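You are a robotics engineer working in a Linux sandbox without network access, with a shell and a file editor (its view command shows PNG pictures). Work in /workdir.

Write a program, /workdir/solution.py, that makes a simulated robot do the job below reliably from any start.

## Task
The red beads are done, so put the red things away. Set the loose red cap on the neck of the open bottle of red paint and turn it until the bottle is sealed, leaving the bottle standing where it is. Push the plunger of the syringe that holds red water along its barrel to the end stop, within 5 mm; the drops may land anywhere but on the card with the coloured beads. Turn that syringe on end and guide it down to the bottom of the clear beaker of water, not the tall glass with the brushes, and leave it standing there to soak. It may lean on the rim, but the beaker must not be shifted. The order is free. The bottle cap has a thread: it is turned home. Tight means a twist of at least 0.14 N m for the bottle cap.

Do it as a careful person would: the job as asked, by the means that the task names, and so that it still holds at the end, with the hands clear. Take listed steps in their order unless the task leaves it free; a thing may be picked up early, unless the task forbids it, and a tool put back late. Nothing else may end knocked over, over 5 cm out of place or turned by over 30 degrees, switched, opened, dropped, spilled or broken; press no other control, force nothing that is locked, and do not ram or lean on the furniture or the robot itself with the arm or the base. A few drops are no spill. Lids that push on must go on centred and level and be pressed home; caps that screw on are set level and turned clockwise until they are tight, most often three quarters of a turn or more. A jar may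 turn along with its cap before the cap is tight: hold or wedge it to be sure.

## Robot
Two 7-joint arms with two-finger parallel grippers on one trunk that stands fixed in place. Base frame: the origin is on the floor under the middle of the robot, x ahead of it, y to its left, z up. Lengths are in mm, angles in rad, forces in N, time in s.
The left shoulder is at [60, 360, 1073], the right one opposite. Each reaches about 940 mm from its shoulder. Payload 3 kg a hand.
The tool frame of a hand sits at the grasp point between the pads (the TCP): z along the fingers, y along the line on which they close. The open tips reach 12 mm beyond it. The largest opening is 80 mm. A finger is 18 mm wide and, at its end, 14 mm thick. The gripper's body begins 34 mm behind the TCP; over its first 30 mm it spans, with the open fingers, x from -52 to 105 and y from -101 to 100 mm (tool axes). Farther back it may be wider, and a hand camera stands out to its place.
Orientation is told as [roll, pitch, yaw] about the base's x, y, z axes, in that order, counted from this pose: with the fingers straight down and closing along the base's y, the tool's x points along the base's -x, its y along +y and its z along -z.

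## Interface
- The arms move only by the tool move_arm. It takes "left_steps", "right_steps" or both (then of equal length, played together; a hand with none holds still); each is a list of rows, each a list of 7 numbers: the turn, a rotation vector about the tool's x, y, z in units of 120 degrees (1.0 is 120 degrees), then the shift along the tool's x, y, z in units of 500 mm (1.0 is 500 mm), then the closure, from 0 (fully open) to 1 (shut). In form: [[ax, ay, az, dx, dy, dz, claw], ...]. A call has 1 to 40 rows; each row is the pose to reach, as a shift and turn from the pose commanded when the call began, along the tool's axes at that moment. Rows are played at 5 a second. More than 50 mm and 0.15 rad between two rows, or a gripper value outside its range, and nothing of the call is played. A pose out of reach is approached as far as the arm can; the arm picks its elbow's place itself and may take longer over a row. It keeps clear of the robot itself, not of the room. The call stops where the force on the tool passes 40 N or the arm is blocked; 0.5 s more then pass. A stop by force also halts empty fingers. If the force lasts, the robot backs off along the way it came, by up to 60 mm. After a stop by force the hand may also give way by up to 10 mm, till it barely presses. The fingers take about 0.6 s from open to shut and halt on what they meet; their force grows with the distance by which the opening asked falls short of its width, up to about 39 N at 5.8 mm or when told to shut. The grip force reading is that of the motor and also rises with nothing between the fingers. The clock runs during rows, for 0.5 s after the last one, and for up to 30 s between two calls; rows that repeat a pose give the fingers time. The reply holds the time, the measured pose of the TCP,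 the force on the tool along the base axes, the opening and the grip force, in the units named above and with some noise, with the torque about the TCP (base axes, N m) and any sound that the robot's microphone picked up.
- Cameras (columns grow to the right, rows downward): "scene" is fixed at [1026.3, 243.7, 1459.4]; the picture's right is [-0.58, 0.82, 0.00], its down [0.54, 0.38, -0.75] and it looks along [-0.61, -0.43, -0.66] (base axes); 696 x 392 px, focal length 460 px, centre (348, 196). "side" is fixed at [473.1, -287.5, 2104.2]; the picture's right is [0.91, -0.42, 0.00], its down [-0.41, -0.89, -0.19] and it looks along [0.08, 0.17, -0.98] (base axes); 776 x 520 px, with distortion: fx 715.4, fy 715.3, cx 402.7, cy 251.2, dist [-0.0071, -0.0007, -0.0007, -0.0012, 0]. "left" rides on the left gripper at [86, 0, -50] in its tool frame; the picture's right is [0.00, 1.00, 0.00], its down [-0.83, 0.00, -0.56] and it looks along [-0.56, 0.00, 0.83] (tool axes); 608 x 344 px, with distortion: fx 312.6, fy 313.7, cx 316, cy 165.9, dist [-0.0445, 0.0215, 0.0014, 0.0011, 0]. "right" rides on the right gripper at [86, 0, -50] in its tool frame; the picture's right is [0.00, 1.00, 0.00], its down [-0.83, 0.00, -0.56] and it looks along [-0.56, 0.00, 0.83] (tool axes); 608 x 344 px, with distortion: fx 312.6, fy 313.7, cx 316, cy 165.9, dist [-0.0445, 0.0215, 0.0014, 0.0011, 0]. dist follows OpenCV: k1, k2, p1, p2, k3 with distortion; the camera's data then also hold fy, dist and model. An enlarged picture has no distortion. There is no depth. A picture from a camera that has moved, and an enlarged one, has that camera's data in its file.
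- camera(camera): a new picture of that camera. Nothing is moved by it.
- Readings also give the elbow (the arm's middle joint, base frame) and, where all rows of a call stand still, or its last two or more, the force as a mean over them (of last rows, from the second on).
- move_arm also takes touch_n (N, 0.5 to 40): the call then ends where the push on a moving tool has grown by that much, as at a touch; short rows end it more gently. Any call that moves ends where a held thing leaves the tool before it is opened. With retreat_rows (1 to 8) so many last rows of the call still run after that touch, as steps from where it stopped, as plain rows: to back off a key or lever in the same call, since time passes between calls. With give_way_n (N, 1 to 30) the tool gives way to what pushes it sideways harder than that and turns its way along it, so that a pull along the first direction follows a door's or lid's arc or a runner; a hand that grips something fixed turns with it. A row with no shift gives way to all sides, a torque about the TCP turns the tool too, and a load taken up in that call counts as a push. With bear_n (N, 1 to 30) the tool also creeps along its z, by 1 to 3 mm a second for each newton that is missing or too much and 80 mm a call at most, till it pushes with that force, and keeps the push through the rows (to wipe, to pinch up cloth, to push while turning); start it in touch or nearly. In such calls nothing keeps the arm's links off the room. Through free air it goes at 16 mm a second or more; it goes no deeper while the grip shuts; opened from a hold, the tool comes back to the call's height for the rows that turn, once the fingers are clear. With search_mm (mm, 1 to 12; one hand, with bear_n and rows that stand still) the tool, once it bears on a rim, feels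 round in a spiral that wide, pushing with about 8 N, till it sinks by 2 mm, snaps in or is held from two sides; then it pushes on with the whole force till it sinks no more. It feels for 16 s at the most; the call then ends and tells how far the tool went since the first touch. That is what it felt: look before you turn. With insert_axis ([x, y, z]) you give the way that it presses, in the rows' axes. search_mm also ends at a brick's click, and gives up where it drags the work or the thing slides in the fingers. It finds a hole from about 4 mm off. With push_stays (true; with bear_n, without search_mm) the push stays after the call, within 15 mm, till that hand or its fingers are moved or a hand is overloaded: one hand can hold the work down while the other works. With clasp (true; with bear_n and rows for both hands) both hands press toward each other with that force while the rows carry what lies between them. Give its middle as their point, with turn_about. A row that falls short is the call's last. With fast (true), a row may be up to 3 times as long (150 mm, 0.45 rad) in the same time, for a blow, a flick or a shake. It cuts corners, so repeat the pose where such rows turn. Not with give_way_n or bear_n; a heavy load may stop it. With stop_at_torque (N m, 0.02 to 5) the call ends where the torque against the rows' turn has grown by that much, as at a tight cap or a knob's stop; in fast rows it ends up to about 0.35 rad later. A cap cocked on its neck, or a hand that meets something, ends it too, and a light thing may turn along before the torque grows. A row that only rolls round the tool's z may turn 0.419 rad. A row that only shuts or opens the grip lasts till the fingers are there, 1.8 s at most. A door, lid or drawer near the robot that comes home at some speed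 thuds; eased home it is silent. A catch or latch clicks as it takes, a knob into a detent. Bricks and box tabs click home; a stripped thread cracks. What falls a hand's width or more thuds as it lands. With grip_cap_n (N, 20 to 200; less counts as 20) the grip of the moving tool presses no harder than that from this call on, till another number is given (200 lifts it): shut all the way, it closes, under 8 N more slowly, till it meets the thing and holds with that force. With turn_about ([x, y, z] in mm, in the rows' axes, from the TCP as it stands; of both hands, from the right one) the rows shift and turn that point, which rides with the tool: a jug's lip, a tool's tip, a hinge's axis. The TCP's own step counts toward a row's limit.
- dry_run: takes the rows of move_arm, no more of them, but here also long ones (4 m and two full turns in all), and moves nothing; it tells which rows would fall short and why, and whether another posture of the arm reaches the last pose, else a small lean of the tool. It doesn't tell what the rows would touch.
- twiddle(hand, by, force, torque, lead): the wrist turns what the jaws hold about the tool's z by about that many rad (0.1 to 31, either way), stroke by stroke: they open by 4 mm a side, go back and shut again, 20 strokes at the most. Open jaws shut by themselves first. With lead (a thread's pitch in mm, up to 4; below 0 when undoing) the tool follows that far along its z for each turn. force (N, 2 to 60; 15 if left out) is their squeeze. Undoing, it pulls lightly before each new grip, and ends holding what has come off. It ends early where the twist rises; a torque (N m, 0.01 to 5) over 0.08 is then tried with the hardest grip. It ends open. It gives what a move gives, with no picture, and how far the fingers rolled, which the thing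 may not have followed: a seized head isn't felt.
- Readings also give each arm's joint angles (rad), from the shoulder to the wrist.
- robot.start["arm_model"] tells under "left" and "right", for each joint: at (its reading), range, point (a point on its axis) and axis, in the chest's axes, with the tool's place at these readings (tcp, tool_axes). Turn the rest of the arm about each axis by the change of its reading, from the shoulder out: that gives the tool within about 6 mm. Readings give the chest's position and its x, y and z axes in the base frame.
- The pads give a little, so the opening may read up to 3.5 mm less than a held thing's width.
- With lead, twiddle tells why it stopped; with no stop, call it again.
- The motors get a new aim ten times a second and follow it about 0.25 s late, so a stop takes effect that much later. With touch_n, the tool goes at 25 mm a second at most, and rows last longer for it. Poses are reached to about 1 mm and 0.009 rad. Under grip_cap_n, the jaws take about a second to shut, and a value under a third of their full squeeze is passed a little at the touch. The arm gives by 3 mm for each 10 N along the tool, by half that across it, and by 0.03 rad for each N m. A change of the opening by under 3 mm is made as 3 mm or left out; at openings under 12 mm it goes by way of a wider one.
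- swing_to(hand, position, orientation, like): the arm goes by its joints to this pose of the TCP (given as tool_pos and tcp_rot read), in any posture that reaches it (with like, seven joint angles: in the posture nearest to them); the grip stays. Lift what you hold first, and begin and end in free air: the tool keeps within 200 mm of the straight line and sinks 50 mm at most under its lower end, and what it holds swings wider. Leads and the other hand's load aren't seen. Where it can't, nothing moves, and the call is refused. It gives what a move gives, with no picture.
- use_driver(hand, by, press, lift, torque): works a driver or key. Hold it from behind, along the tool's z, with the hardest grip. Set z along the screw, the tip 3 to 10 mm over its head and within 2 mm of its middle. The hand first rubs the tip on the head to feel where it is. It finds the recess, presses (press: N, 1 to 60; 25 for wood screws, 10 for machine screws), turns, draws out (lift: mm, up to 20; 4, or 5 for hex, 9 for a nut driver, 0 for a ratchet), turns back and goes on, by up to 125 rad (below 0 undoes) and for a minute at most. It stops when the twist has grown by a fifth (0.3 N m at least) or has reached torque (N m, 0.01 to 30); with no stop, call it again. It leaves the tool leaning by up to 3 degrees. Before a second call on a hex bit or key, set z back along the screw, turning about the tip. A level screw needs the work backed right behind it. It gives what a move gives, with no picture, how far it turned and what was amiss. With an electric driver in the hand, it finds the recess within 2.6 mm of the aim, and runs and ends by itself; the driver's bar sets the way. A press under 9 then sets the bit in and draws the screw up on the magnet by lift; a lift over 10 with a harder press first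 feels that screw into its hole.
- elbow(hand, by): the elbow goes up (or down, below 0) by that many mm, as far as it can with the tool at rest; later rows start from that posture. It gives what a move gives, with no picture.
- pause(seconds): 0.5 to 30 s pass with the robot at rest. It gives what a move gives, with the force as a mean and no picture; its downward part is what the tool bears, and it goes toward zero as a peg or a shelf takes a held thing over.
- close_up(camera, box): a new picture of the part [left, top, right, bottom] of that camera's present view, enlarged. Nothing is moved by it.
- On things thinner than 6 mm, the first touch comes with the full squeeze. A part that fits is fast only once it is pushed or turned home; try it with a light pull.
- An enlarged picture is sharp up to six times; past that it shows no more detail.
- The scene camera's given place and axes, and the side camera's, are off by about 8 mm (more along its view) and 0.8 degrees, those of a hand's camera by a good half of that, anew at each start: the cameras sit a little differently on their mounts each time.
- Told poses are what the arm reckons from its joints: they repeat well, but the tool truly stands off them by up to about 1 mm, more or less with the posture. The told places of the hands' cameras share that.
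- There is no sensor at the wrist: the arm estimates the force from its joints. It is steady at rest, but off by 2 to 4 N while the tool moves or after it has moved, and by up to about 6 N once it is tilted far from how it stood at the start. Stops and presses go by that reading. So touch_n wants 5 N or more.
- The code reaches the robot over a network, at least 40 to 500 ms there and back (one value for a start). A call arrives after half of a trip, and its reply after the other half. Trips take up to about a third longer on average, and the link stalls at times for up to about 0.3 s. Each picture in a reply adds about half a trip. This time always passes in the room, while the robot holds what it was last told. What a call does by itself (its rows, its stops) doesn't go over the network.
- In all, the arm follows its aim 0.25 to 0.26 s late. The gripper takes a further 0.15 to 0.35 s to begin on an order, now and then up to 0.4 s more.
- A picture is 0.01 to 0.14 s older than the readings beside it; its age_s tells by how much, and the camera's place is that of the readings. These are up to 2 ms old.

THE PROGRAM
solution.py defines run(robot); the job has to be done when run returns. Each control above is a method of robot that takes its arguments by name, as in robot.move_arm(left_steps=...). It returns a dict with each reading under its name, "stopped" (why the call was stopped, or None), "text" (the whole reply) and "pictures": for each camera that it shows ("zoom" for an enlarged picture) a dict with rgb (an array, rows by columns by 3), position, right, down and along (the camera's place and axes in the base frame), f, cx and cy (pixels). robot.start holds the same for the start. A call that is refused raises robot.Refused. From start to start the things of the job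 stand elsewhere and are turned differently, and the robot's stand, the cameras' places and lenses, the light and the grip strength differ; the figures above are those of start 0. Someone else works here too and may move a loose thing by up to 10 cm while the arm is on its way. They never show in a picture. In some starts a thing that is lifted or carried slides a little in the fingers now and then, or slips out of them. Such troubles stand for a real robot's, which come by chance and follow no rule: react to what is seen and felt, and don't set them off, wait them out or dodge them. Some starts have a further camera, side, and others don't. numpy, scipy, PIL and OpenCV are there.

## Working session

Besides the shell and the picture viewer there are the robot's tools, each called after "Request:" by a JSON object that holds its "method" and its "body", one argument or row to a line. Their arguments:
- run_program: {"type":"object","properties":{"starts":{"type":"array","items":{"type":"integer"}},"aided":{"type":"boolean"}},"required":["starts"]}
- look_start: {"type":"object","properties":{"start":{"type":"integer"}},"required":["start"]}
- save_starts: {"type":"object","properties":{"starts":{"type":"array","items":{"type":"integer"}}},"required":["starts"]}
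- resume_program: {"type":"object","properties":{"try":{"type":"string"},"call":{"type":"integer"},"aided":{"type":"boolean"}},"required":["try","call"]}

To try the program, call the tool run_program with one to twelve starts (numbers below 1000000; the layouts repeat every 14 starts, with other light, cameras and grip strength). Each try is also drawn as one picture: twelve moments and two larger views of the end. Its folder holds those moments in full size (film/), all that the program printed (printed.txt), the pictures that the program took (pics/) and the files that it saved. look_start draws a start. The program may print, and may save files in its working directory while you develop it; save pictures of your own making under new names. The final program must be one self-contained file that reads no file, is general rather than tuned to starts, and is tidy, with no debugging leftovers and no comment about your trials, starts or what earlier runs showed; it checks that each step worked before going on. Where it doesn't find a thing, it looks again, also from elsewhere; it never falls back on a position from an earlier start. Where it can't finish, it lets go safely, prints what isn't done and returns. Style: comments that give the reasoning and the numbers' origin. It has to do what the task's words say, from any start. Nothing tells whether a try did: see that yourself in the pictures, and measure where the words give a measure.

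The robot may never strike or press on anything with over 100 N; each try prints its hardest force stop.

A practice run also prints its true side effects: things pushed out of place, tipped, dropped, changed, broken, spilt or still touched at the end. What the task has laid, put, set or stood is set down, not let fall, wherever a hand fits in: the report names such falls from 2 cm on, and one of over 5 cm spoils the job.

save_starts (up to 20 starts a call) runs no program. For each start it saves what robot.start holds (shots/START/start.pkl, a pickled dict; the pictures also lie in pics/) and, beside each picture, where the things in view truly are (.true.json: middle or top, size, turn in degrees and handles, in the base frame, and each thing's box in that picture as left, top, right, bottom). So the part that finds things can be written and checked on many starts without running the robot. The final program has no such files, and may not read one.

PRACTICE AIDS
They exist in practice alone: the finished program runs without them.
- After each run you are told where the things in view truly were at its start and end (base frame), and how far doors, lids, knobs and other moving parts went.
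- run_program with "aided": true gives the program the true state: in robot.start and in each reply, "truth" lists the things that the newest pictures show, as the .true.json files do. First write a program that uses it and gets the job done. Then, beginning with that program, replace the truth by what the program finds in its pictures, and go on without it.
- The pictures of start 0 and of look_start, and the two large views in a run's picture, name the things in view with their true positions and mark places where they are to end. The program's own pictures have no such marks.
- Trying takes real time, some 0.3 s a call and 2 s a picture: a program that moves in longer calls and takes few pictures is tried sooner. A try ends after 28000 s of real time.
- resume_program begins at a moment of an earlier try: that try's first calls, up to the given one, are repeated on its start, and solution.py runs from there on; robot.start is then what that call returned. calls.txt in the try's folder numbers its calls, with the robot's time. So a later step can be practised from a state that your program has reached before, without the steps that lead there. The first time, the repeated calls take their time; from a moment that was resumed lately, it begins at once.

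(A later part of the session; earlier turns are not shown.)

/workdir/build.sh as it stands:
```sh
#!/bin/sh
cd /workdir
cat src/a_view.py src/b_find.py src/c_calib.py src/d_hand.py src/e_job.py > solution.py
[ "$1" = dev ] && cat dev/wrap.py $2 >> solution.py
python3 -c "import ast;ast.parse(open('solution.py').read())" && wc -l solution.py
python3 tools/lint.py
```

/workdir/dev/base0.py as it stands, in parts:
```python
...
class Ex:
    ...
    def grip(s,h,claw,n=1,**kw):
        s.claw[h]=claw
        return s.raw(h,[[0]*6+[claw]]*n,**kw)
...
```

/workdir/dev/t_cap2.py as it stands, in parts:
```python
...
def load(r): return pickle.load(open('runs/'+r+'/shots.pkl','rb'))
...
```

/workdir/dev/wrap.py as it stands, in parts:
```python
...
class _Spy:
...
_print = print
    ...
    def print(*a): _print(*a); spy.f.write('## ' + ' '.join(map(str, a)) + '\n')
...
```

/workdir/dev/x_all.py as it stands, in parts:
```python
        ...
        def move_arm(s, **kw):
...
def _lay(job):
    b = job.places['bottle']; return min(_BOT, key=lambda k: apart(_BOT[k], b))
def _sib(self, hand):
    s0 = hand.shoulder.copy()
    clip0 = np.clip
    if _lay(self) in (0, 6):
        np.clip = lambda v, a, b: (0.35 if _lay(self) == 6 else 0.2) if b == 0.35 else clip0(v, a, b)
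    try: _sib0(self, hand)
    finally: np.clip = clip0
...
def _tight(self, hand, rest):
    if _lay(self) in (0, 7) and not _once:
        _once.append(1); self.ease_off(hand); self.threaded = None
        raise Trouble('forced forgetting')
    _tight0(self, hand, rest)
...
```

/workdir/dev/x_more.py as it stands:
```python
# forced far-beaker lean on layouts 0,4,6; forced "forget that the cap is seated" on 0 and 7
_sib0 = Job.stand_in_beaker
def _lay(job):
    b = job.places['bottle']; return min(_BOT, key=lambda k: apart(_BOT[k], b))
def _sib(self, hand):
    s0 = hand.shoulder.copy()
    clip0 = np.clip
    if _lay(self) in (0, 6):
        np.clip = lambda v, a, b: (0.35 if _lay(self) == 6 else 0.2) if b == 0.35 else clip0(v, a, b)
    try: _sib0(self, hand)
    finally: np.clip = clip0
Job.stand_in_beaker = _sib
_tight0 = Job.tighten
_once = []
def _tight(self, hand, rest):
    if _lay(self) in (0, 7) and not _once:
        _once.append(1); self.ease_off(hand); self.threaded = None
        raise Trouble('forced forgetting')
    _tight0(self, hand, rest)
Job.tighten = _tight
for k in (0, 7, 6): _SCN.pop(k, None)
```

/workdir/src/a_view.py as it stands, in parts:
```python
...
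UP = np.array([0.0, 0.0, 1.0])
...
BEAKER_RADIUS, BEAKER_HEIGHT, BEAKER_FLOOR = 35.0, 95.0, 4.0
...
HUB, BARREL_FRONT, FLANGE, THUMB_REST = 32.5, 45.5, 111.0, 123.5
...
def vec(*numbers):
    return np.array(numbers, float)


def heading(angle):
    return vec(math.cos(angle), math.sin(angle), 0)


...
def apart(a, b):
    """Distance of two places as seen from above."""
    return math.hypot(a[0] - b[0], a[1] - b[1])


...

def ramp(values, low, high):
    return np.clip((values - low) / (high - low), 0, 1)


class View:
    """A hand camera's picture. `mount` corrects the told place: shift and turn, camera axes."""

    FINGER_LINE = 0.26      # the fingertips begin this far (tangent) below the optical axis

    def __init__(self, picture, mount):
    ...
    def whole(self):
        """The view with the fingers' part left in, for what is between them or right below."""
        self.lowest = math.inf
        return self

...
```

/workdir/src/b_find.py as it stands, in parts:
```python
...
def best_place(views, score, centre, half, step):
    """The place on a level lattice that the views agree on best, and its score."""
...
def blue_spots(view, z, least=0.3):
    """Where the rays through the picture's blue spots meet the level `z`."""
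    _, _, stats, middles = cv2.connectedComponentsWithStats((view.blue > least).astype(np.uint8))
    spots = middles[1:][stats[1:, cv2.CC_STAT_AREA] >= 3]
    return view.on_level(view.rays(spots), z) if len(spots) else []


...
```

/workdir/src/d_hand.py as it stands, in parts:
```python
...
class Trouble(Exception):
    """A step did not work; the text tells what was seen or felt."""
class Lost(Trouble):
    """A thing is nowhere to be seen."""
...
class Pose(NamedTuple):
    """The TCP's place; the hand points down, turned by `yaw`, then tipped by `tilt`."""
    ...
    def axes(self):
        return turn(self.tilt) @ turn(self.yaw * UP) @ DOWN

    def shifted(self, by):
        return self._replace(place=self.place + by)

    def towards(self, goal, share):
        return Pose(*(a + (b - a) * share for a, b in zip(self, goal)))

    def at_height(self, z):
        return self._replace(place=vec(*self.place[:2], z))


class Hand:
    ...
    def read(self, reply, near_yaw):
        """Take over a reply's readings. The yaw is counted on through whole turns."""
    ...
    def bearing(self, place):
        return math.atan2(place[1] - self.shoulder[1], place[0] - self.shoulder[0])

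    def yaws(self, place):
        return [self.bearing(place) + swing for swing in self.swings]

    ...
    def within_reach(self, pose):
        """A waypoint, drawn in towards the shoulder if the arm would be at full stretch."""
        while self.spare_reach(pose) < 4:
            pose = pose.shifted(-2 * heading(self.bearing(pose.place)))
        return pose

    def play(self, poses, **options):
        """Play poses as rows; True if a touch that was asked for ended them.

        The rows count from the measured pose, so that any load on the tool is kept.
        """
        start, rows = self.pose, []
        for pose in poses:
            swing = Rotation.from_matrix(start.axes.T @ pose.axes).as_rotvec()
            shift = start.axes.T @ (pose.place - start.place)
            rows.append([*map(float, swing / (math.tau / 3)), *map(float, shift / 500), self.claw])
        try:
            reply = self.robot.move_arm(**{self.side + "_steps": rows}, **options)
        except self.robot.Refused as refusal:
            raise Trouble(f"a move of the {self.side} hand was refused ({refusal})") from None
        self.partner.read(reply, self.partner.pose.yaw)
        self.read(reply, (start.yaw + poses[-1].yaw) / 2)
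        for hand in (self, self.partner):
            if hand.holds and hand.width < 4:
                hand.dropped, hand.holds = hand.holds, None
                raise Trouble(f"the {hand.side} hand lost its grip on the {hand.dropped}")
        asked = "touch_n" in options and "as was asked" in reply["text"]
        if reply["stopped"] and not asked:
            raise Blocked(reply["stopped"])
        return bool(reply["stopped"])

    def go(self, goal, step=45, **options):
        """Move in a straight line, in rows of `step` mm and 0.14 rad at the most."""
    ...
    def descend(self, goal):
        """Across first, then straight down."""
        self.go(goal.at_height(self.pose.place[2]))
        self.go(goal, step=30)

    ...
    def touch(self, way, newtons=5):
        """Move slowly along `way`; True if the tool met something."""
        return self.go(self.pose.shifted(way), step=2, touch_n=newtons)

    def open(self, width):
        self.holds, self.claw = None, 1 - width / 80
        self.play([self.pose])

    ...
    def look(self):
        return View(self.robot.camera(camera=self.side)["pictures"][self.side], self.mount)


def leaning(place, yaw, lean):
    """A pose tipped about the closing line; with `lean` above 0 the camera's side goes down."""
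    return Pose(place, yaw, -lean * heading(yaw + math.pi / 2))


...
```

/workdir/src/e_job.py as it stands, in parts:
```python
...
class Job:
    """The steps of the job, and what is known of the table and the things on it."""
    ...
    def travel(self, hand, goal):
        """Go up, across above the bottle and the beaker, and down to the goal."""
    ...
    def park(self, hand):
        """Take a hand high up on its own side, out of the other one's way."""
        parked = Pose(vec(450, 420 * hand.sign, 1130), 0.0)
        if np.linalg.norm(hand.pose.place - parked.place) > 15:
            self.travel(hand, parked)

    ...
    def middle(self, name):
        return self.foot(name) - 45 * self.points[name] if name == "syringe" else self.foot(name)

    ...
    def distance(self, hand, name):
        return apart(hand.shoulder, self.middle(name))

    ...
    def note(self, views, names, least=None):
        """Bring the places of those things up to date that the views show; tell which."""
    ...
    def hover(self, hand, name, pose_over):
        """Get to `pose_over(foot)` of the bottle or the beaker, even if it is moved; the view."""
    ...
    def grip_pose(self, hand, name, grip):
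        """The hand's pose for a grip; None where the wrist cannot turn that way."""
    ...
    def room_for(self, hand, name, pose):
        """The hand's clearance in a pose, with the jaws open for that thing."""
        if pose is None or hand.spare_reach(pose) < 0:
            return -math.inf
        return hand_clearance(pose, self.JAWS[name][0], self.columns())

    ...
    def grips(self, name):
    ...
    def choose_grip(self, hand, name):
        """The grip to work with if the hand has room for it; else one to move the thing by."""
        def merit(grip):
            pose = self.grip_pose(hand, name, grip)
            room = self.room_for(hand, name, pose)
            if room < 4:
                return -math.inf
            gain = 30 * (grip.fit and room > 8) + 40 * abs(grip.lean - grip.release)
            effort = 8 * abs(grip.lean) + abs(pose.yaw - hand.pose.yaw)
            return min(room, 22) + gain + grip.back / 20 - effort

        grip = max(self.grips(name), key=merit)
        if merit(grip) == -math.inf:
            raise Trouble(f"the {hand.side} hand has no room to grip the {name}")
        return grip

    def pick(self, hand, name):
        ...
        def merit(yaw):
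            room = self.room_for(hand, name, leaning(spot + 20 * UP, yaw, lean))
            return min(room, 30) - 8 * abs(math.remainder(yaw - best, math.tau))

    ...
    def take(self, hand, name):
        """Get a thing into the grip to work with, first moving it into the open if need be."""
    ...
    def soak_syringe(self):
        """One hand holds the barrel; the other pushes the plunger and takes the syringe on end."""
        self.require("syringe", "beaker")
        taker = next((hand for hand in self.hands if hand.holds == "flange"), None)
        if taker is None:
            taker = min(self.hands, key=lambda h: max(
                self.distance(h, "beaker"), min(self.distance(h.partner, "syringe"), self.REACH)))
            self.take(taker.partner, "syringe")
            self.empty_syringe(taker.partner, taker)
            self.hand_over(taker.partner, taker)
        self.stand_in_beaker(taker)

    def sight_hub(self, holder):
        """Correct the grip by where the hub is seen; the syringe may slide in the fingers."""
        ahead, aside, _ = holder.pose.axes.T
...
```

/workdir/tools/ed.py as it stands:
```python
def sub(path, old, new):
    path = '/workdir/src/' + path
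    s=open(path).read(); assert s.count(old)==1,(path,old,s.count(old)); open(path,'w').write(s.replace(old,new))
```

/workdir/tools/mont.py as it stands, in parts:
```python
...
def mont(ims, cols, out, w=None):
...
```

```bash
cd /workdir; cat > tools/shots.py <<'E'
# montage of logged pictures: run, filter on "where" (regex), max count, columns
import pickle, sys, re, numpy as np
sys.path.insert(0,'tools'); from mont import mont
from PIL import Image, ImageDraw
ims=[]
for spec in sys.argv[2:]:
    run,pat,n=spec.split(':')
    S=[s for s in pickle.load(open(f'runs/{run}/shots.pkl','rb')) if re.search(pat,s['where']+'#'+str(s['n']))]
    n=int(n); S=S[:n] if n>0 else S[n:]
    for s in S:
        im=Image.fromarray(np.asarray(s['pic']['rgb'],'uint8')); ImageDraw.Draw(im).text((4,4),f"{run} {s['n']} {s['where'].split('>')[-2]}",fill=(0,0,0)); ims.append(np.array(im))
mont(ims,int(sys.argv[1]),'view/a.png')
E
python3 tools/shots.py 3 025_start56:beaker.look:-3 025_start62:beaker.look:-3 025_start63:beaker.look:-1 025_start51:beaker.look:-1 025_start44:beaker.look:-1; tools/lg runs/025_start51 | grep -B8 -A6 "does not reach" | cut -c1-330
```

```text
52 _run>take>put_down>travel r [574.4,-461.2,1020.0] [-0.004,0.002,2.943] F[-0.2,0.0,1.4] Tz-0.1 w26.4 cap(573,-461,1008,67,0)
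53 _run>take>put_down>descend r [574.0,-459.0,1019.4] [0.002,0.848,2.945] F[-0.3,1.4,0.5] Tz-0.02 w26.4 cap(582,-461,1010,71,49)
54 _run>take>put_down>descend r [575.0,-459.8,949.1] [0.005,0.838,2.944] F[-0.1,0.6,0.8] Tz0.25 w26.4 right hand out of reach,approached as far as the arm can: row 3 (row 3: joint 6 at its end (1 is at the shoulder); short by 11.0 mm and 0.017 rad) cap(582,-462,940,70,48)
55 _run>take>put_down>settle r [575.5,-460.0,943.9] [-0.003,0.825,2.937] F[-0.3,-0.4,1.3] Tz0.25 w26.4 right hand out of reach,approached as far as the arm can: row 1 (row 1: joint 6 at its end (1 is at the shoulder); short by 20.0 mm and 0.017 rad) cap(583,-462,935,70,47)
56 _run>take>put_down>settle r [576.6,-460.0,939.2] [0.0,0.817,2.939] F[0.5,0.3,0.9] Tz0.05 w26.4 right hand out of reach,approached as far as the arm can: row 1 (row 1: joint 6 at its end (1 is at the shoulder); short by 31.0 mm and 0.017 rad) cap(584,-462,930,70,47)
57 _run>take>put_down>settle r [576.8,-459.9,935.2] [0.0,0.817,2.939] F[-0.6,2.7,0.7] Tz-0.06 w26.4 right hand out of reach,approached as far as the arm can: row 1 (row 1: joint 6 at its end (1 is at the shoulder); short by 30.0 mm and 0.017 rad) cap(584,-462,926,70,47)
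58 _run>take>put_down>settle r [577.6,-459.8,930.3] [0.004,0.81,2.941] F[-1.2,3.5,1.4] Tz-0.2 w26.4 right hand out of reach,approached as far as the arm can: row 1 (row 1: joint 6 at its end (1 is at the shoulder); short by 29.0 mm and 0.017 rad) cap(585,-462,921,70,46)
59 _run>take>put_down>settle r [577.6,-460.4,926.4] [0.005,0.801,2.944] F[-0.3,1.1,-0.3] Tz0.0 w26.4 right hand out of reach,approached as far as the arm can: row 1 (row 1: joint 6 at its end (1 is at the shoulder); short by 28.0 mm and 0.017 rad) cap(585,-463,917,70,46)
## Trouble: the right arm does not reach [ 574. -460. 800.].
60 _run>tidy>clear_hands>put_down>travel r [574.8,-460.4,990.9] [-0.202,-0.14,0.793] F[-1.1,2.1,0.3] Tz0.06 w26.4 cap(579,-460,980,-58,14)
61 _run>tidy>clear_hands>put_down>travel r [574.8,-459.9,1020.7] [-0.002,0.003,-0.185] F[-1.8,1.2,-0.2] Tz-0.15 w26.4 cap(577,-461,1009,-112,0)
62 _run>tidy>clear_hands>put_down>descend r [573.2,-460.3,1020.5] [-0.003,-0.506,-0.19] F[0.8,0.9,0.8] Tz0.04 w26.4 cap(580,-462,1011,-111,29)
63 _run>tidy>clear_hands>put_down>descend r [574.3,-459.6,801.0] [-0.002,-0.504,-0.19] F[-0.9,-0.9,2.2] Tz0.31 w26.4 cap(581,-461,791,-111,29)
64 _run>tidy>clear_hands>put_down>settle r [574.1,-460.1,800.2] [0.004,-0.494,-0.192] F[-0.9,2.4,0.2] Tz0.05 w26.4 cap(581,-462,790,-111,28)
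65 _run>tidy>clear_hands>put_down>touch r [573.9,-459.6,783.5] [0.004,-0.494,-0.192] F[-0.3,1.5,0.1] Tz-0.02 w26.4 {'touch_n': 5} TOUCH10 cap(581,-461,774,-111,28)
```

View /workdir/view/a.png

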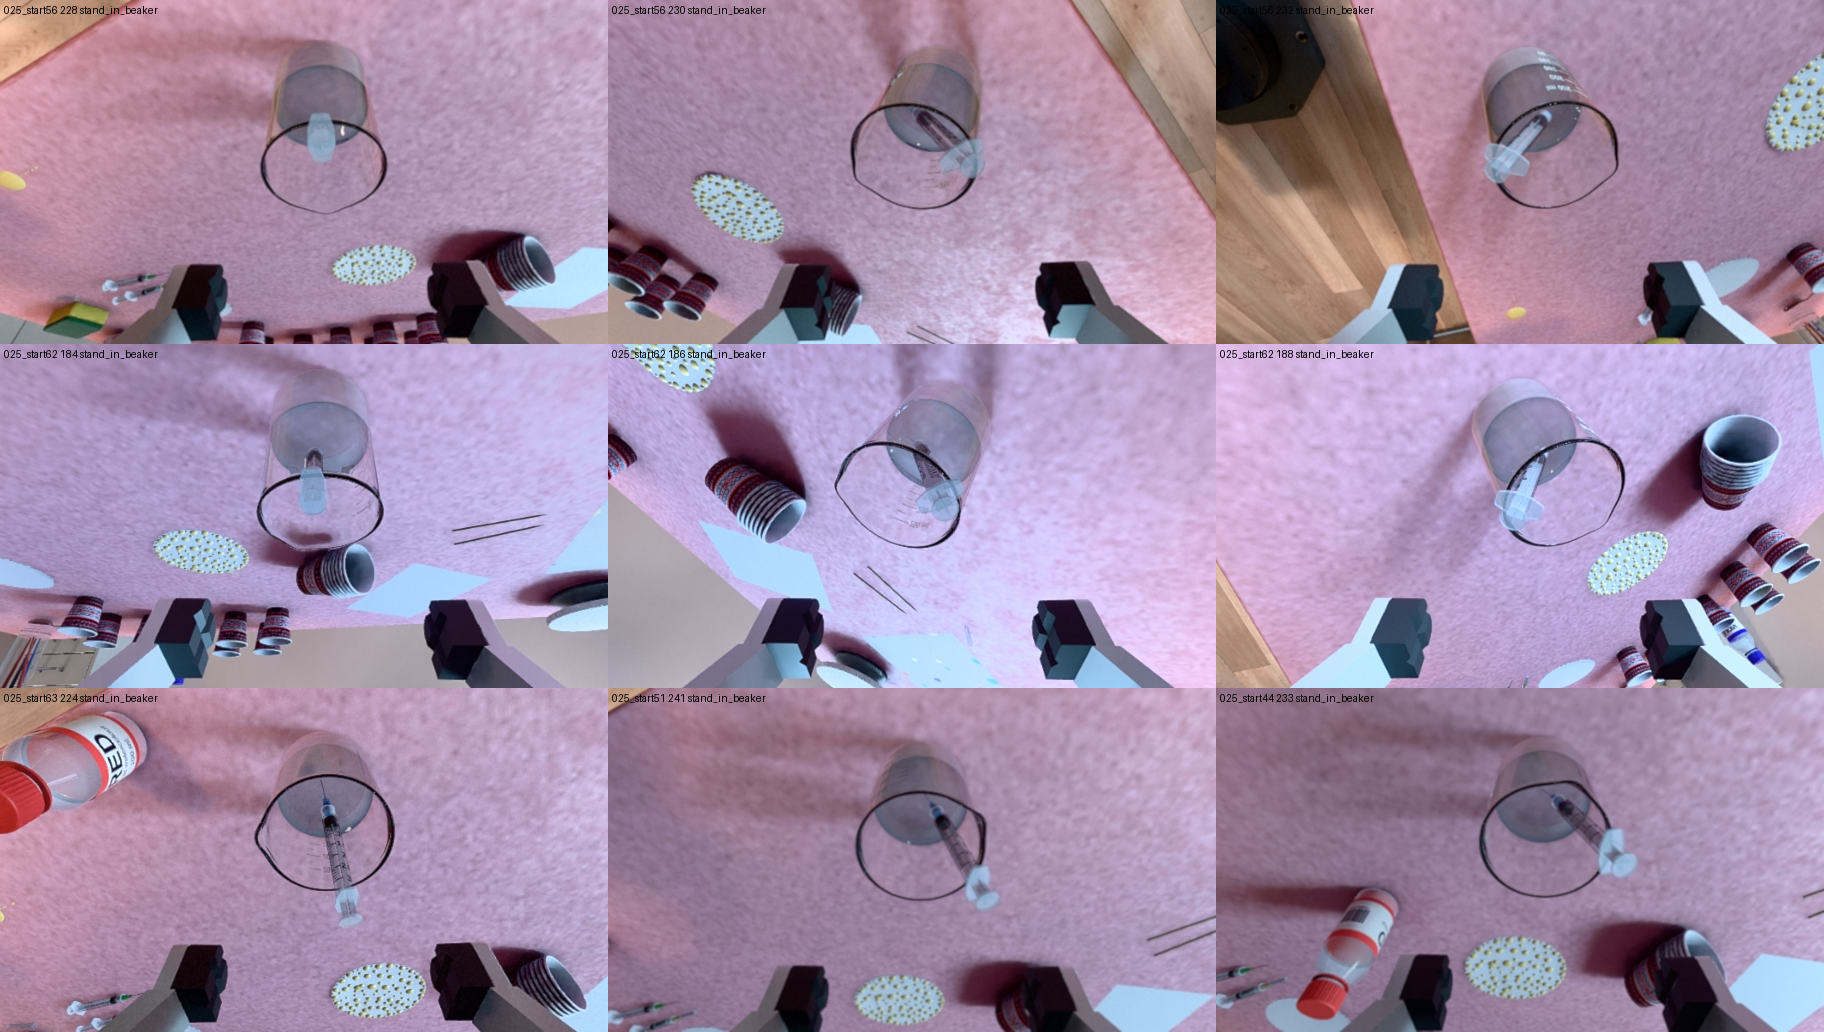

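```bash
cd /workdir; cat > dev/x_dry.py <<'E'
def run(robot):
    job = Job(robot); hand = job.hands[1]
    job.travel(hand, Pose(vec(600, -300, 1030), 0.0))
    def dry(poses):
        start, rows = hand.pose, []
        for pose in poses:
            swing = Rotation.from_matrix(start.axes.T @ pose.axes).as_rotvec()
            shift = start.axes.T @ (pose.place - start.place)
            rows.append([*map(float, swing / (math.tau / 3)), *map(float, shift / 500), hand.claw])
        return robot.dry_run(right_steps=rows)
    first = True
    for lean in (-0.85, 0.6, -1.1):
      for D in (520, 620, 700, 760):
        spot = hand.shoulder * vec(1, 1, 0) + D * heading(0.2) + 785 * UP
        out = ''
        for yaw in np.linspace(*hand.yaws(spot), 12):
            pose = leaning(spot, yaw, lean); high = pose.at_height(1020); level = hand.within_reach(Pose(high.place, yaw))
            r = dry([hand.pose.towards(level, k / 3) for k in (1, 2, 3)] + [high, pose])
            ok = 'short by' not in r['text']
            if first or (lean == 0.6 and D == 520 and out == '.....'): _print({k: v for k, v in r.items() if k != 'pictures'}); first = False
            if D == 520 and lean == -0.85 and len(out) == 10: _print(r['text'])
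            out += '.' if ok else 'X'
        _print(lean, D, out)
E
./build.sh dev dev/x_dry.py
```

```text
1436 solution.py
undefined set() set() unused set() long []
```

Request:
{"method": "run_program", "body": {
  "starts": [0],
  "aided": true
}}

```text
start 0: the program ran to its end; ended at 23 s after 145 calls; force stops 0; side effects: none; picture: runs/026_start0/film.png
truly, at the start (base frame, mm): bottle of red watercolour middle [626.0, -417.0, 815.0], turned 133.0 degrees; blue-hub syringe plunger middle [750.0, -44.0, 767.0], slid to 30.6 (shut 0.0, open 53.0); blue-hub syringe middle [750.0, -106.0, 765.0], turned 0.0 degrees; lab beaker middle [688.0, 85.0, 807.0], turned 160.0 degrees; bottle cap middle [670.0, -200.0, 768.0], turned -90.0 degrees
truly, at the end (base frame, mm): bottle of red watercolour middle [626.0, -417.0, 815.0], turned 133.0 degrees; blue-hub syringe plunger middle [750.0, -44.0, 767.0], slid to 30.6 (shut 0.0, open 53.0); blue-hub syringe middle [750.0, -106.0, 765.0], turned 0.0 degrees; lab beaker middle [688.0, 85.0, 807.0], turned 160.0 degrees; bottle cap middle [670.0, -200.0, 768.0], turned -90.0 degrees; green-hub syringe plunger middle [867.0, -326.0, 766.0], slid to -0.0 (shut 0.0, open 53.0); green-hub syringe middle [869.0, -294.0, 765.0], turned 176.0 degrees; needle guard middle [903.0, -260.0, 765.0], turned -177.0 degrees; yellow-hub syringe middle [905.0, -299.0, 765.0], turned -177.0 degrees; yellow-hub syringe plunger middle [908.0, -356.0, 767.0], slid to 25.5 (shut 0.0, open 53.0); needle guard middle [872.0, -469.0, 763.0], turned -20.0 degrees
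truly, parts that move: blue-hub syringe plunger slides from 0 (shut) to 53 (open) mm: 30.6 at the start, 30.6 to 30.6 on the way, 30.6 at the end; green-hub syringe plunger slides from 0 (shut) to 53 (open) mm: -0 at the start, -0 to -0 on the way, -0 at the end; yellow-hub syringe plunger slides from 0 (shut) to 53 (open) mm: 25.5 at the start, 25.5 to 25.5 on the way, 25.5 at the end
{'stopped': None, 'text': 'every row is in reach', 'every row is in reach': '', 'truth': [{'name': 'bottle of red watercolour', 'centre': [626.0, -417.0, 815.0], 'size': [42.0, 42.0, 110.0], 'yaw': 133.0, 'tilt': 0, 'foot_top_z': [760.0, 870.0]}, {'name': 'blue-hub syringe plunger', 'centre': [750.0, -44.0, 767.0], 'handles': [[750.0, -8.0, 767.0]], 'moves': 'slides', 'axis': [0.0, 1.0, 0.02], 'now': 30.6, 'shut_open': [0.0, 53.0]}, {'name': 'blue-hub syringe', 'centre': [750.0, -106.0, 765.0], 'size': [24.0, 13.0, 112.0], 'yaw': 0.0, 'tilt': 91, 'foot_top_z': [758.0, 773.0]}, {'name': 'lab beaker', 'centre': [688.0, 85.0, 807.0], 'size': [75.0, 71.0, 95.0], 'yaw': 160.0, 'tilt': 0, 'foot_top_z': [760.0, 855.0]}, {'name': 'bottle cap', 'centre': [670.0, -200.0, 768.0], 'size': [28.0, 28.0, 16.0], 'yaw': -90.0, 'tilt': 0, 'foot_top_z': [760.0, 776.0]}, {'name': 'green-hub syringe plunger', 'centre': [867.0, -326.0, 766.0], 'handles': [[864.0, -361.0, 767.0]], 'moves': 'slides', 'axis': [-0.07, -1.0, 0.02], 'now': -0.0, 'shut_open': [0.0, 53.0]}, {'name': 'green-hub syringe', 'centre': [869.0, -294.0, 765.0], 'size': [24.0, 13.0, 112.0], 'yaw': 176.0, 'tilt': 91, 'foot_top_z': [758.0, 773.0]}, {'name': 'needle guard', 'centre': [903.0, -260.0, 765.0], 'size': [8.0, 8.0, 42.0], 'yaw': -177.0, 'tilt': 91, 'foot_top_z': [760.0, 769.0]}, {'name': 'yellow-hub syringe', 'centre': [905.0, -299.0,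 765.0], 'size': [24.0, 13.0, 112.0], 'yaw': -177.0, 'tilt': 91, 'foot_top_z': [758.0, 773.0]}, {'name': 'yellow-hub syringe plunger', 'centre': [908.0, -356.0, 767.0], 'handles': [[910.0, -392.0, 767.0]], 'moves': 'slides', 'axis': [0.05, -1.0, 0.02], 'now': 25.5, 'shut_open': [0.0, 53.0]}, {'name': 'needle guard', 'centre': [872.0, -469.0, 763.0], 'size': [8.0, 8.0, 42.0], 'yaw': -20.0, 'tilt': 91, 'foot_top_z': [757.0, 768.0]}]}
right hand would fall short: row 3, 4, 5 (row 3: the arm would meet the other arm; short by 2.0 mm and 0.593 rad; another posture of the arm reaches the last pose)
-0.85 520 ..........XX
-0.85 620 ....X.....XX
-0.85 700 ..XXXXX...XX
-0.85 760 ..XXXXX...XX
0.6 520 X.........XX
0.6 620 X.........XX
0.6 700 .........XXX
0.6 760 X.......XXXX
-1.1 520 ..........XX
-1.1 620 ...XXX....XX
-1.1 700 ..XXXXX...XX
-1.1 760 .XXXXXXX..XX
```

```bash
cd /workdir; tools/lg runs/025_start47 | awk '/DROP flange/{f=1} f{print; n++} n>16{exit}' | cut -c1-200; python3 tools/shots.py 3 '025_start47:pick.find.look:-6'
```

```text
## DROP flange _run>_sib>stand_in_beaker>hover>travel>move_arm
175 _run>_sib>stand_in_beaker>hover>travel l [563.2,18.7,1018.5] [0.002,-0.003,-0.594] F[1.0,0.9,0.7] Tz-0.06 w0.0 heard: thud syr(558,19,812,14,149)
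## Trouble: the left hand lost its grip on the flange.
176 _run>tidy>clear_hands l [563.0,19.0,1048.3] [0.002,-0.003,-0.594] F[2.6,2.1,-0.1] Tz-0.1 w0.0 
177 _run>tidy>clear_hands>park>travel l [451.9,418.8,1129.9] [-0.004,0.004,-0.004] F[-0.5,1.1,-0.8] Tz-0.02 w0.0 
178 _run>take>_pick>pick>find>travel l [494.5,107.1,1029.7] [0.0,-0.002,-0.531] F[1.6,1.8,-1.5] Tz-0.02 w0.0 
179 _run>take>_pick>pick>find>look cam left
## Trouble: the left hand has no room to grip the syringe.
180 _run>tidy>clear_hands l [494.1,106.3,1059.0] [0.0,-0.002,-0.531] F[1.7,2.6,0.9] Tz0.0 w0.0 
181 _run>tidy>clear_hands>park>travel l [450.0,419.4,1131.3] [-0.003,-0.002,0.002] F[1.4,3.2,0.3] Tz-0.02 w0.0 
182 _run>take>_pick>pick>find>travel r [521.2,-59.0,1027.9] [-0.002,0.004,0.578] F[-1.2,0.6,0.8] Tz-0.05 w36.0 
183 _run>take>_pick>pick>find>look cam right
184 _run>take>_pick>pick>find>travel r [582.1,-95.8,1030.9] [0.004,0.0,1.478] F[-1.7,1.5,0.6] Tz0.01 w36.0 
185 _run>take>_pick>pick>find>look cam right
186 _run>take>_pick>pick>find>travel r [513.9,10.5,1028.9] [0.0,-0.007,-0.326] F[-0.6,1.5,0.1] Tz0.01 w36.0 
187 _run>take>_pick>pick>find>look cam right
188 _run>take>_pick>pick>find>survey>park>travel r [450.4,-420.8,1129.0] [0.009,-0.002,0.004] F[-0.7,1.3,0.2] Tz-0.01 w36.0 
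```

View /workdir/view/a.png

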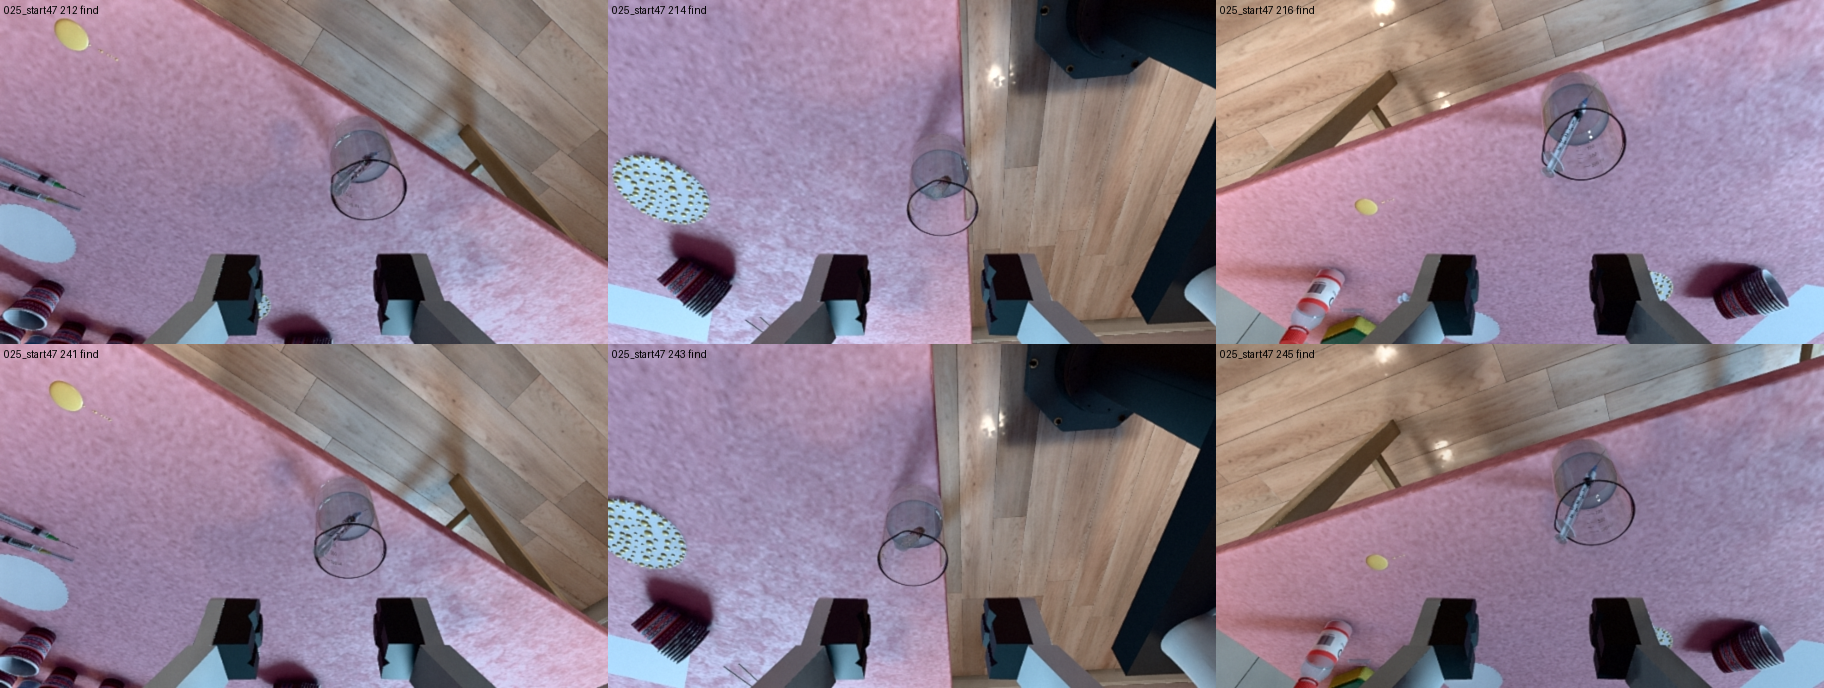

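```bash
cd /workdir; PYTHONPATH=tools python3 - <<'E'
from ed import sub
f='d_hand.py'
sub(f,'''    def play(self, poses, **options):
        """Play poses as rows; True if a touch that was asked for ended them.

        The rows count from the measured pose, so that any load on the tool is kept.
        """
        start, rows = self.pose, []
        for pose in poses:
            swing = Rotation.from_matrix(start.axes.T @ pose.axes).as_rotvec()
            shift = start.axes.T @ (pose.place - start.place)
            rows.append([*map(float, swing / (math.tau / 3)), *map(float, shift / 500), self.claw])
        try:
            reply = self.robot.move_arm(**{self.side + "_steps": rows}, **options)
        except self.robot.Refused as refusal:
            raise Trouble(f"a move of the {self.side} hand was refused ({refusal})") from None
        self.partner.read(reply, self.partner.pose.yaw)
        self.read(reply, (start.yaw + poses[-1].yaw) / 2)
''','''    def send(self, control, poses, **options):
        """Send poses as rows. They count from the measured pose, so a load on the tool is kept."""
        start, rows = self.pose, []
        for pose in poses:
            swing = Rotation.from_matrix(start.axes.T @ pose.axes).as_rotvec()
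            shift = start.axes.T @ (pose.place - start.place)
            rows.append([*map(float, swing / (math.tau / 3)), *map(float, shift / 500), self.claw])
        try:
            return control(**{self.side + "_steps": rows}, **options)
        except self.robot.Refused as refusal:
            raise Trouble(f"a move of the {self.side} hand was refused ({refusal})") from None

    def may_lean(self, pose):
        """Whether the joints let the hand turn while level, lean, and come down to a pose."""
        if not pose.tilt.any():
            return True
        high = pose.shifted(180 * UP)
        level = self.within_reach(Pose(high.place, high.yaw))
        way = [self.pose.towards(level, k / 3) for k in (1, 2, 3)] + [high, pose]
        return "every row is in reach" in self.send(self.robot.dry_run, way)["text"]

    def play(self, poses, **options):
        """Move through poses; True if a touch that was asked for ended the move."""
        reply = self.send(self.robot.move_arm, poses, **options)
        self.partner.read(reply, self.partner.pose.yaw)
        self.read(reply, (self.pose.yaw + poses[-1].yaw) / 2)
''')
f='e_job.py'
sub(f,'''        grip = max(self.grips(name), key=merit)
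        if merit(grip) == -math.inf:
            raise Trouble(f"the {hand.side} hand has no room to grip the {name}")
        return grip
''','''        for grip in ranked(self.grips(name), merit):
            if hand.may_lean(self.grip_pose(hand, name, grip)):
                return grip
        raise Trouble(f"the {hand.side} hand has no room to grip the {name}")
''')
sub('a_view.py','''def ramp(values, low, high):
    return np.clip((values - low) / (high - low), 0, 1)
''','''def ramp(values, low, high):
    return np.clip((values - low) / (high - low), 0, 1)


def ranked(options, merit):
    """The options from the best down, without those whose merit is minus infinity."""
    merits = np.array([merit(option) for option in options])
    return [options[k] for k in np.argsort(-merits, kind="stable") if np.isfinite(merits[k])]
''')
E
sed -n '/def put_down/,/def take/p' src/e_job.py;  sed -n '/def stand_in_beaker/,/after a trouble/p' src/e_job.py
```

```text
    def put_down(self, hand, *other_hands):
        """Set what the hand holds on a free spot, lying as it is best picked again."""
        held = hand.holds
        name = "cap" if held == "cap" else "syringe"
        lean = -1.1 if held == "flange" else self.grip.release
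        spot = self.free_spot(self.middle(name), [hand, *other_hands], name)
        # Best the hand leans in towards its shoulder, and a syringe lies across the table.
        best = hand.bearing(spot) + math.pi * (lean < 0)
        if held == "syringe":
            best = hand.sign * math.pi / 2 - self.grip.yaw

        def merit(yaw):
            room = self.room_for(hand, name, leaning(spot + 20 * UP, yaw, lean))
            return min(room, 30) - 8 * abs(math.remainder(yaw - best, math.tau))

        yaw = max(np.linspace(*hand.yaws(spot), 60), key=merit)
        # The hand turns while it is level, since leaning it would twist the arm to its limits.
        self.travel(hand, Pose(spot + 260 * UP, yaw))
        # Should this fail, the next try is with the lean that the arm has managed before.
        self.grip = self.grip._replace(release=self.grip.lean)
        above = leaning(spot + (65 if held == "flange" else 40) * UP, yaw, lean)
        hand.descend(above)
        hand.settle(above, 2)
        if not hand.touch(-45 * UP):
            raise Trouble(f"the {name} did not meet the table")
        self.places[name] = spot[:2]
        if name == "syringe":
            self.points[name] = heading(yaw)
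        hand.open(self.JAWS[held][0])
        hand.go(hand.pose.shifted(40 * UP), step=20)

    def take(self, hand, name):
    def stand_in_beaker(self, hand):
        """Lower the hanging syringe till the needle meets the bottom, and let it lean."""
        def over_bottom(foot, gap):
            # To reach a far beaker the hand leans; up to 0.35 rad the barrel clears the rim.
            lean = np.clip((apart(hand.shoulder, foot) - 765) / 300, 0, 0.35)
            pose = leaning(foot + (BEAKER_FLOOR + 40) * UP, hand.bearing(foot), lean)
            return pose.shifted((40 - gap - self.HANDLE) * pose.axes[:, 2])

        self.park(hand.partner)
        self.hover(hand, "beaker", partial(over_bottom, gap=BEAKER_HEIGHT + 15))
        stood = self.foot("beaker")
        hand.go(over_bottom(stood, 25), step=15)
        if best_place([hand.look().whole()], beaker_score, stood, 10, 0.5)[1] < 0.35:
            raise Trouble("the beaker is no longer under the hand")
        if not hand.touch(over_bottom(stood, -14).place - hand.pose.place):
            raise Trouble("the needle did not meet the beaker's bottom")
        # In two steps, so that the syringe leans on a finger first and is eased to the rim.
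        hand.open(24)
        hand.open(70)
        hand.go(over_bottom(stood, 60), step=15)
        self.places["syringe"] = stood[:2]
        # The hub is paler under water, and from one side the flange hides it.
        for swing in (0, 1.2, -1.2):
            hand.go(hand.pose._replace(yaw=hand.bearing(stood) + swing))
            view = hand.look()
            hubs = blue_spots(view, self.table + BEAKER_FLOOR + HUB, 0.23)
            if any(apart(hub, stood) < BEAKER_RADIUS for hub in hubs):
                self.undone.pop("beaker")
                if self.note([view], ["beaker"]) and apart(self.places["beaker"], stood) > 5:
                    print("The beaker has shifted.")
                return
        raise Trouble("the syringe is not to be seen in the beaker")

    # ---- after a trouble
```

```bash
cd /workdir; PYTHONPATH=tools python3 - <<'E'
from ed import sub
f='e_job.py'
s=open('src/'+f).read()
a=s.index('    def stand_in_beaker(self, hand):'); b=s.index('    # ---- after a trouble')
s=s[:a]+'''    def over_beaker(self, hand, foot, gap):
        """The pose in which the hanging syringe's needle is `gap` above the beaker's bottom."""
        # To reach a far beaker the hand leans; up to 0.35 rad the barrel clears the rim.
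        lean = np.clip((apart(hand.shoulder, foot) - 765) / 300, 0, 0.35)
        pose = leaning(foot + (BEAKER_FLOOR + 40) * UP, hand.bearing(foot), lean)
        return pose.shifted((40 - gap - self.HANDLE) * pose.axes[:, 2])

    def stand_in_beaker(self, hand):
        """Lower the hanging syringe till the needle meets the bottom, and let it lean."""
        self.park(hand.partner)
        self.hover(hand, "beaker", partial(self.over_beaker, hand, gap=BEAKER_HEIGHT + 15))
        foot = self.foot("beaker")
        hand.go(self.over_beaker(hand, foot, 25), step=15)
        if best_place([hand.look().whole()], beaker_score, foot, 10, 0.5)[1] < 0.35:
            raise Trouble("the beaker is no longer under the hand")
        if not hand.touch(self.over_beaker(hand, foot, -14).place - hand.pose.place):
            raise Trouble("the needle did not meet the beaker's bottom")
        self.places["syringe"] = foot[:2]
        # In two steps, so that the syringe leans on a finger first and is eased to the rim.
        hand.open(24)
        hand.open(70)
        hand.go(self.over_beaker(hand, foot, 60), step=15)
        if not self.sight_soaking(hand):
            raise Trouble("the syringe is not to be seen in the beaker")

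    def sight_soaking(self, hand):
        """Whether the hand above the beaker sees the syringe standing in it."""
        above, foot = hand.pose, self.foot("beaker")
        # From the side that the syringe leans to, its barrel hides the hub.
        for swing in (0, -1.5, -3, 1.5):
            hand.go(above._replace(yaw=above.yaw + hand.sign * swing))
            view = hand.look()
            # Under water the hub is paler. However the syringe leans, it is near the middle.
            hubs = blue_spots(view, self.table + BEAKER_FLOOR + HUB, 0.23)
            if any(apart(hub, foot) < 25 for hub in hubs):
                self.undone.pop("beaker")
                if self.note([view], ["beaker"]) and apart(self.places["beaker"], foot) > 5:
                    print("The beaker has shifted.")
                return True
        return False

'''+s[b:]
open('src/'+f,'w').write(s)
sub(f,'''                self.distance(h, "beaker"), min(self.distance(h.partner, "syringe"), self.REACH)))
            self.take(taker.partner, "syringe")
''','''                self.distance(h, "beaker"), min(self.distance(h.partner, "syringe"), self.REACH)))
            if apart(self.places["syringe"], self.places["beaker"]) < BEAKER_RADIUS:
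                # The fingers were last on it over the beaker, so it may be in there.
                self.travel(taker, self.over_beaker(taker, self.foot("beaker"), 60))
                if self.sight_soaking(taker):
                    return
            self.take(taker.partner, "syringe")
''')
sub(f,'''        def merit(yaw):
            room = self.room_for(hand, name, leaning(spot + 20 * UP, yaw, lean))
            return min(room, 30) - 8 * abs(math.remainder(yaw - best, math.tau))

        yaw = max(np.linspace(*hand.yaws(spot), 60), key=merit)
        # The hand turns while it is level, since leaning it would twist the arm to its limits.
        self.travel(hand, Pose(spot + 260 * UP, yaw))
        # Should this fail, the next try is with the lean that the arm has managed before.
        self.grip = self.grip._replace(release=self.grip.lean)
        above = leaning(spot + (65 if held == "flange" else 40) * UP, yaw, lean)
        hand.descend(above)
''','''        def merit(pose):
            room = self.room_for(hand, name, pose)
            return min(room, 30) - 8 * abs(math.remainder(pose.yaw - best, math.tau))

        # Should this fail, the next try is with the lean that the arm has managed before.
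        self.grip = self.grip._replace(release=self.grip.lean)
        poses = [leaning(spot + 20 * UP, yaw, lean) for yaw in np.linspace(*hand.yaws(spot), 40)]
        pose = next(filter(hand.may_lean, ranked(poses, merit)), None)
        if pose is None:
            raise Trouble(f"the {hand.side} hand has no way to set the {name} down")
        self.travel(hand, Pose(spot + 260 * UP, pose.yaw))
        above = pose.shifted((45 if held == "flange" else 20) * UP)
        hand.descend(above)
''')
sub(f,'''            self.points[name] = heading(yaw)
        hand.open(self.JAWS[held][0])''','''            self.points[name] = heading(pose.yaw)
        hand.open(self.JAWS[held][0])''')
E
./build.sh; python3 - <<'E'
import pickle,glob,sys,numpy as np
sys.path.insert(0,'/workdir'); import solution as S
for r in sorted(glob.glob('/workdir/runs/02[1-5]_*')):
    try: sh=pickle.load(open(r+'/shots.pkl','rb'))
    except Exception: continue
    sh=[s for s in sh if s['where'].endswith('stand_in_beaker>look')]
    out=[]
    for s in sh[1:]:
        if s['pos'][2]<920: continue
        v=S.View(s['pic'],s['mount']); b=s['T']['bea']
        d=[S.apart(h,b) for h in S.blue_spots(v,s['table']+36.5,0.23)]
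        out.append(round(min(d)) if d else None)
    print(r[-11:],out,end='; ')
E
```

```text
1398 solution.py
undefined set() set() unused set() long []
021_start31 [10]; 021_start32 [237, 8]; 021_start33 [6]; 021_start34 [8]; 021_start35 [8]; 021_start36 []; 021_start37 [6]; 021_start38 [7]; 021_start39 [11]; 021_start40 [9]; 021_start41 [17]; 021_start42 [8]; 022_start31 []; 022_start32 []; 022_start33 []; 022_start34 []; 022_start36 []; 022_start37 []; 022_start41 []; 022_start42 []; 023_start36 [9]; 023_start37 [11]; 023_start42 [255, 230, 8]; 023_start43 [7]; 023_start44 [9]; 023_start45 [5]; 023_start46 []; 023_start47 [9]; 024_start44 []; 024_start46 []; 024_start47 []; 024_start48 [4]; 024_start51 [9]; 024_start53 [7]; 024_start54 [8]; 024_start55 [7]; 025_start44 [10]; 025_start46 [7]; 025_start47 []; 025_start51 [7]; 025_start56 [300, 281, 171]; 025_start62 [189, 191, 196]; 025_start63 [6]; 
```

```bash
cd /workdir; python3 - <<'E'
s=open('dev/x_more.py').read()
s=s.replace("    s0 = hand.shoulder.copy()\n","    if _lay(self) == 7: raise Lost('forced giving up')\n")
s=s.replace("_lay(self) in (0, 7) and not _once","_lay(self) in () and not _once")
open('dev/x_more.py','w').write(s)
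E
cat dev/x_drop.py dev/x_more.py > dev/x_all.py; ./build.sh dev dev/x_all.py
```

```text
1517 solution.py
undefined set() set() unused set() long []
```

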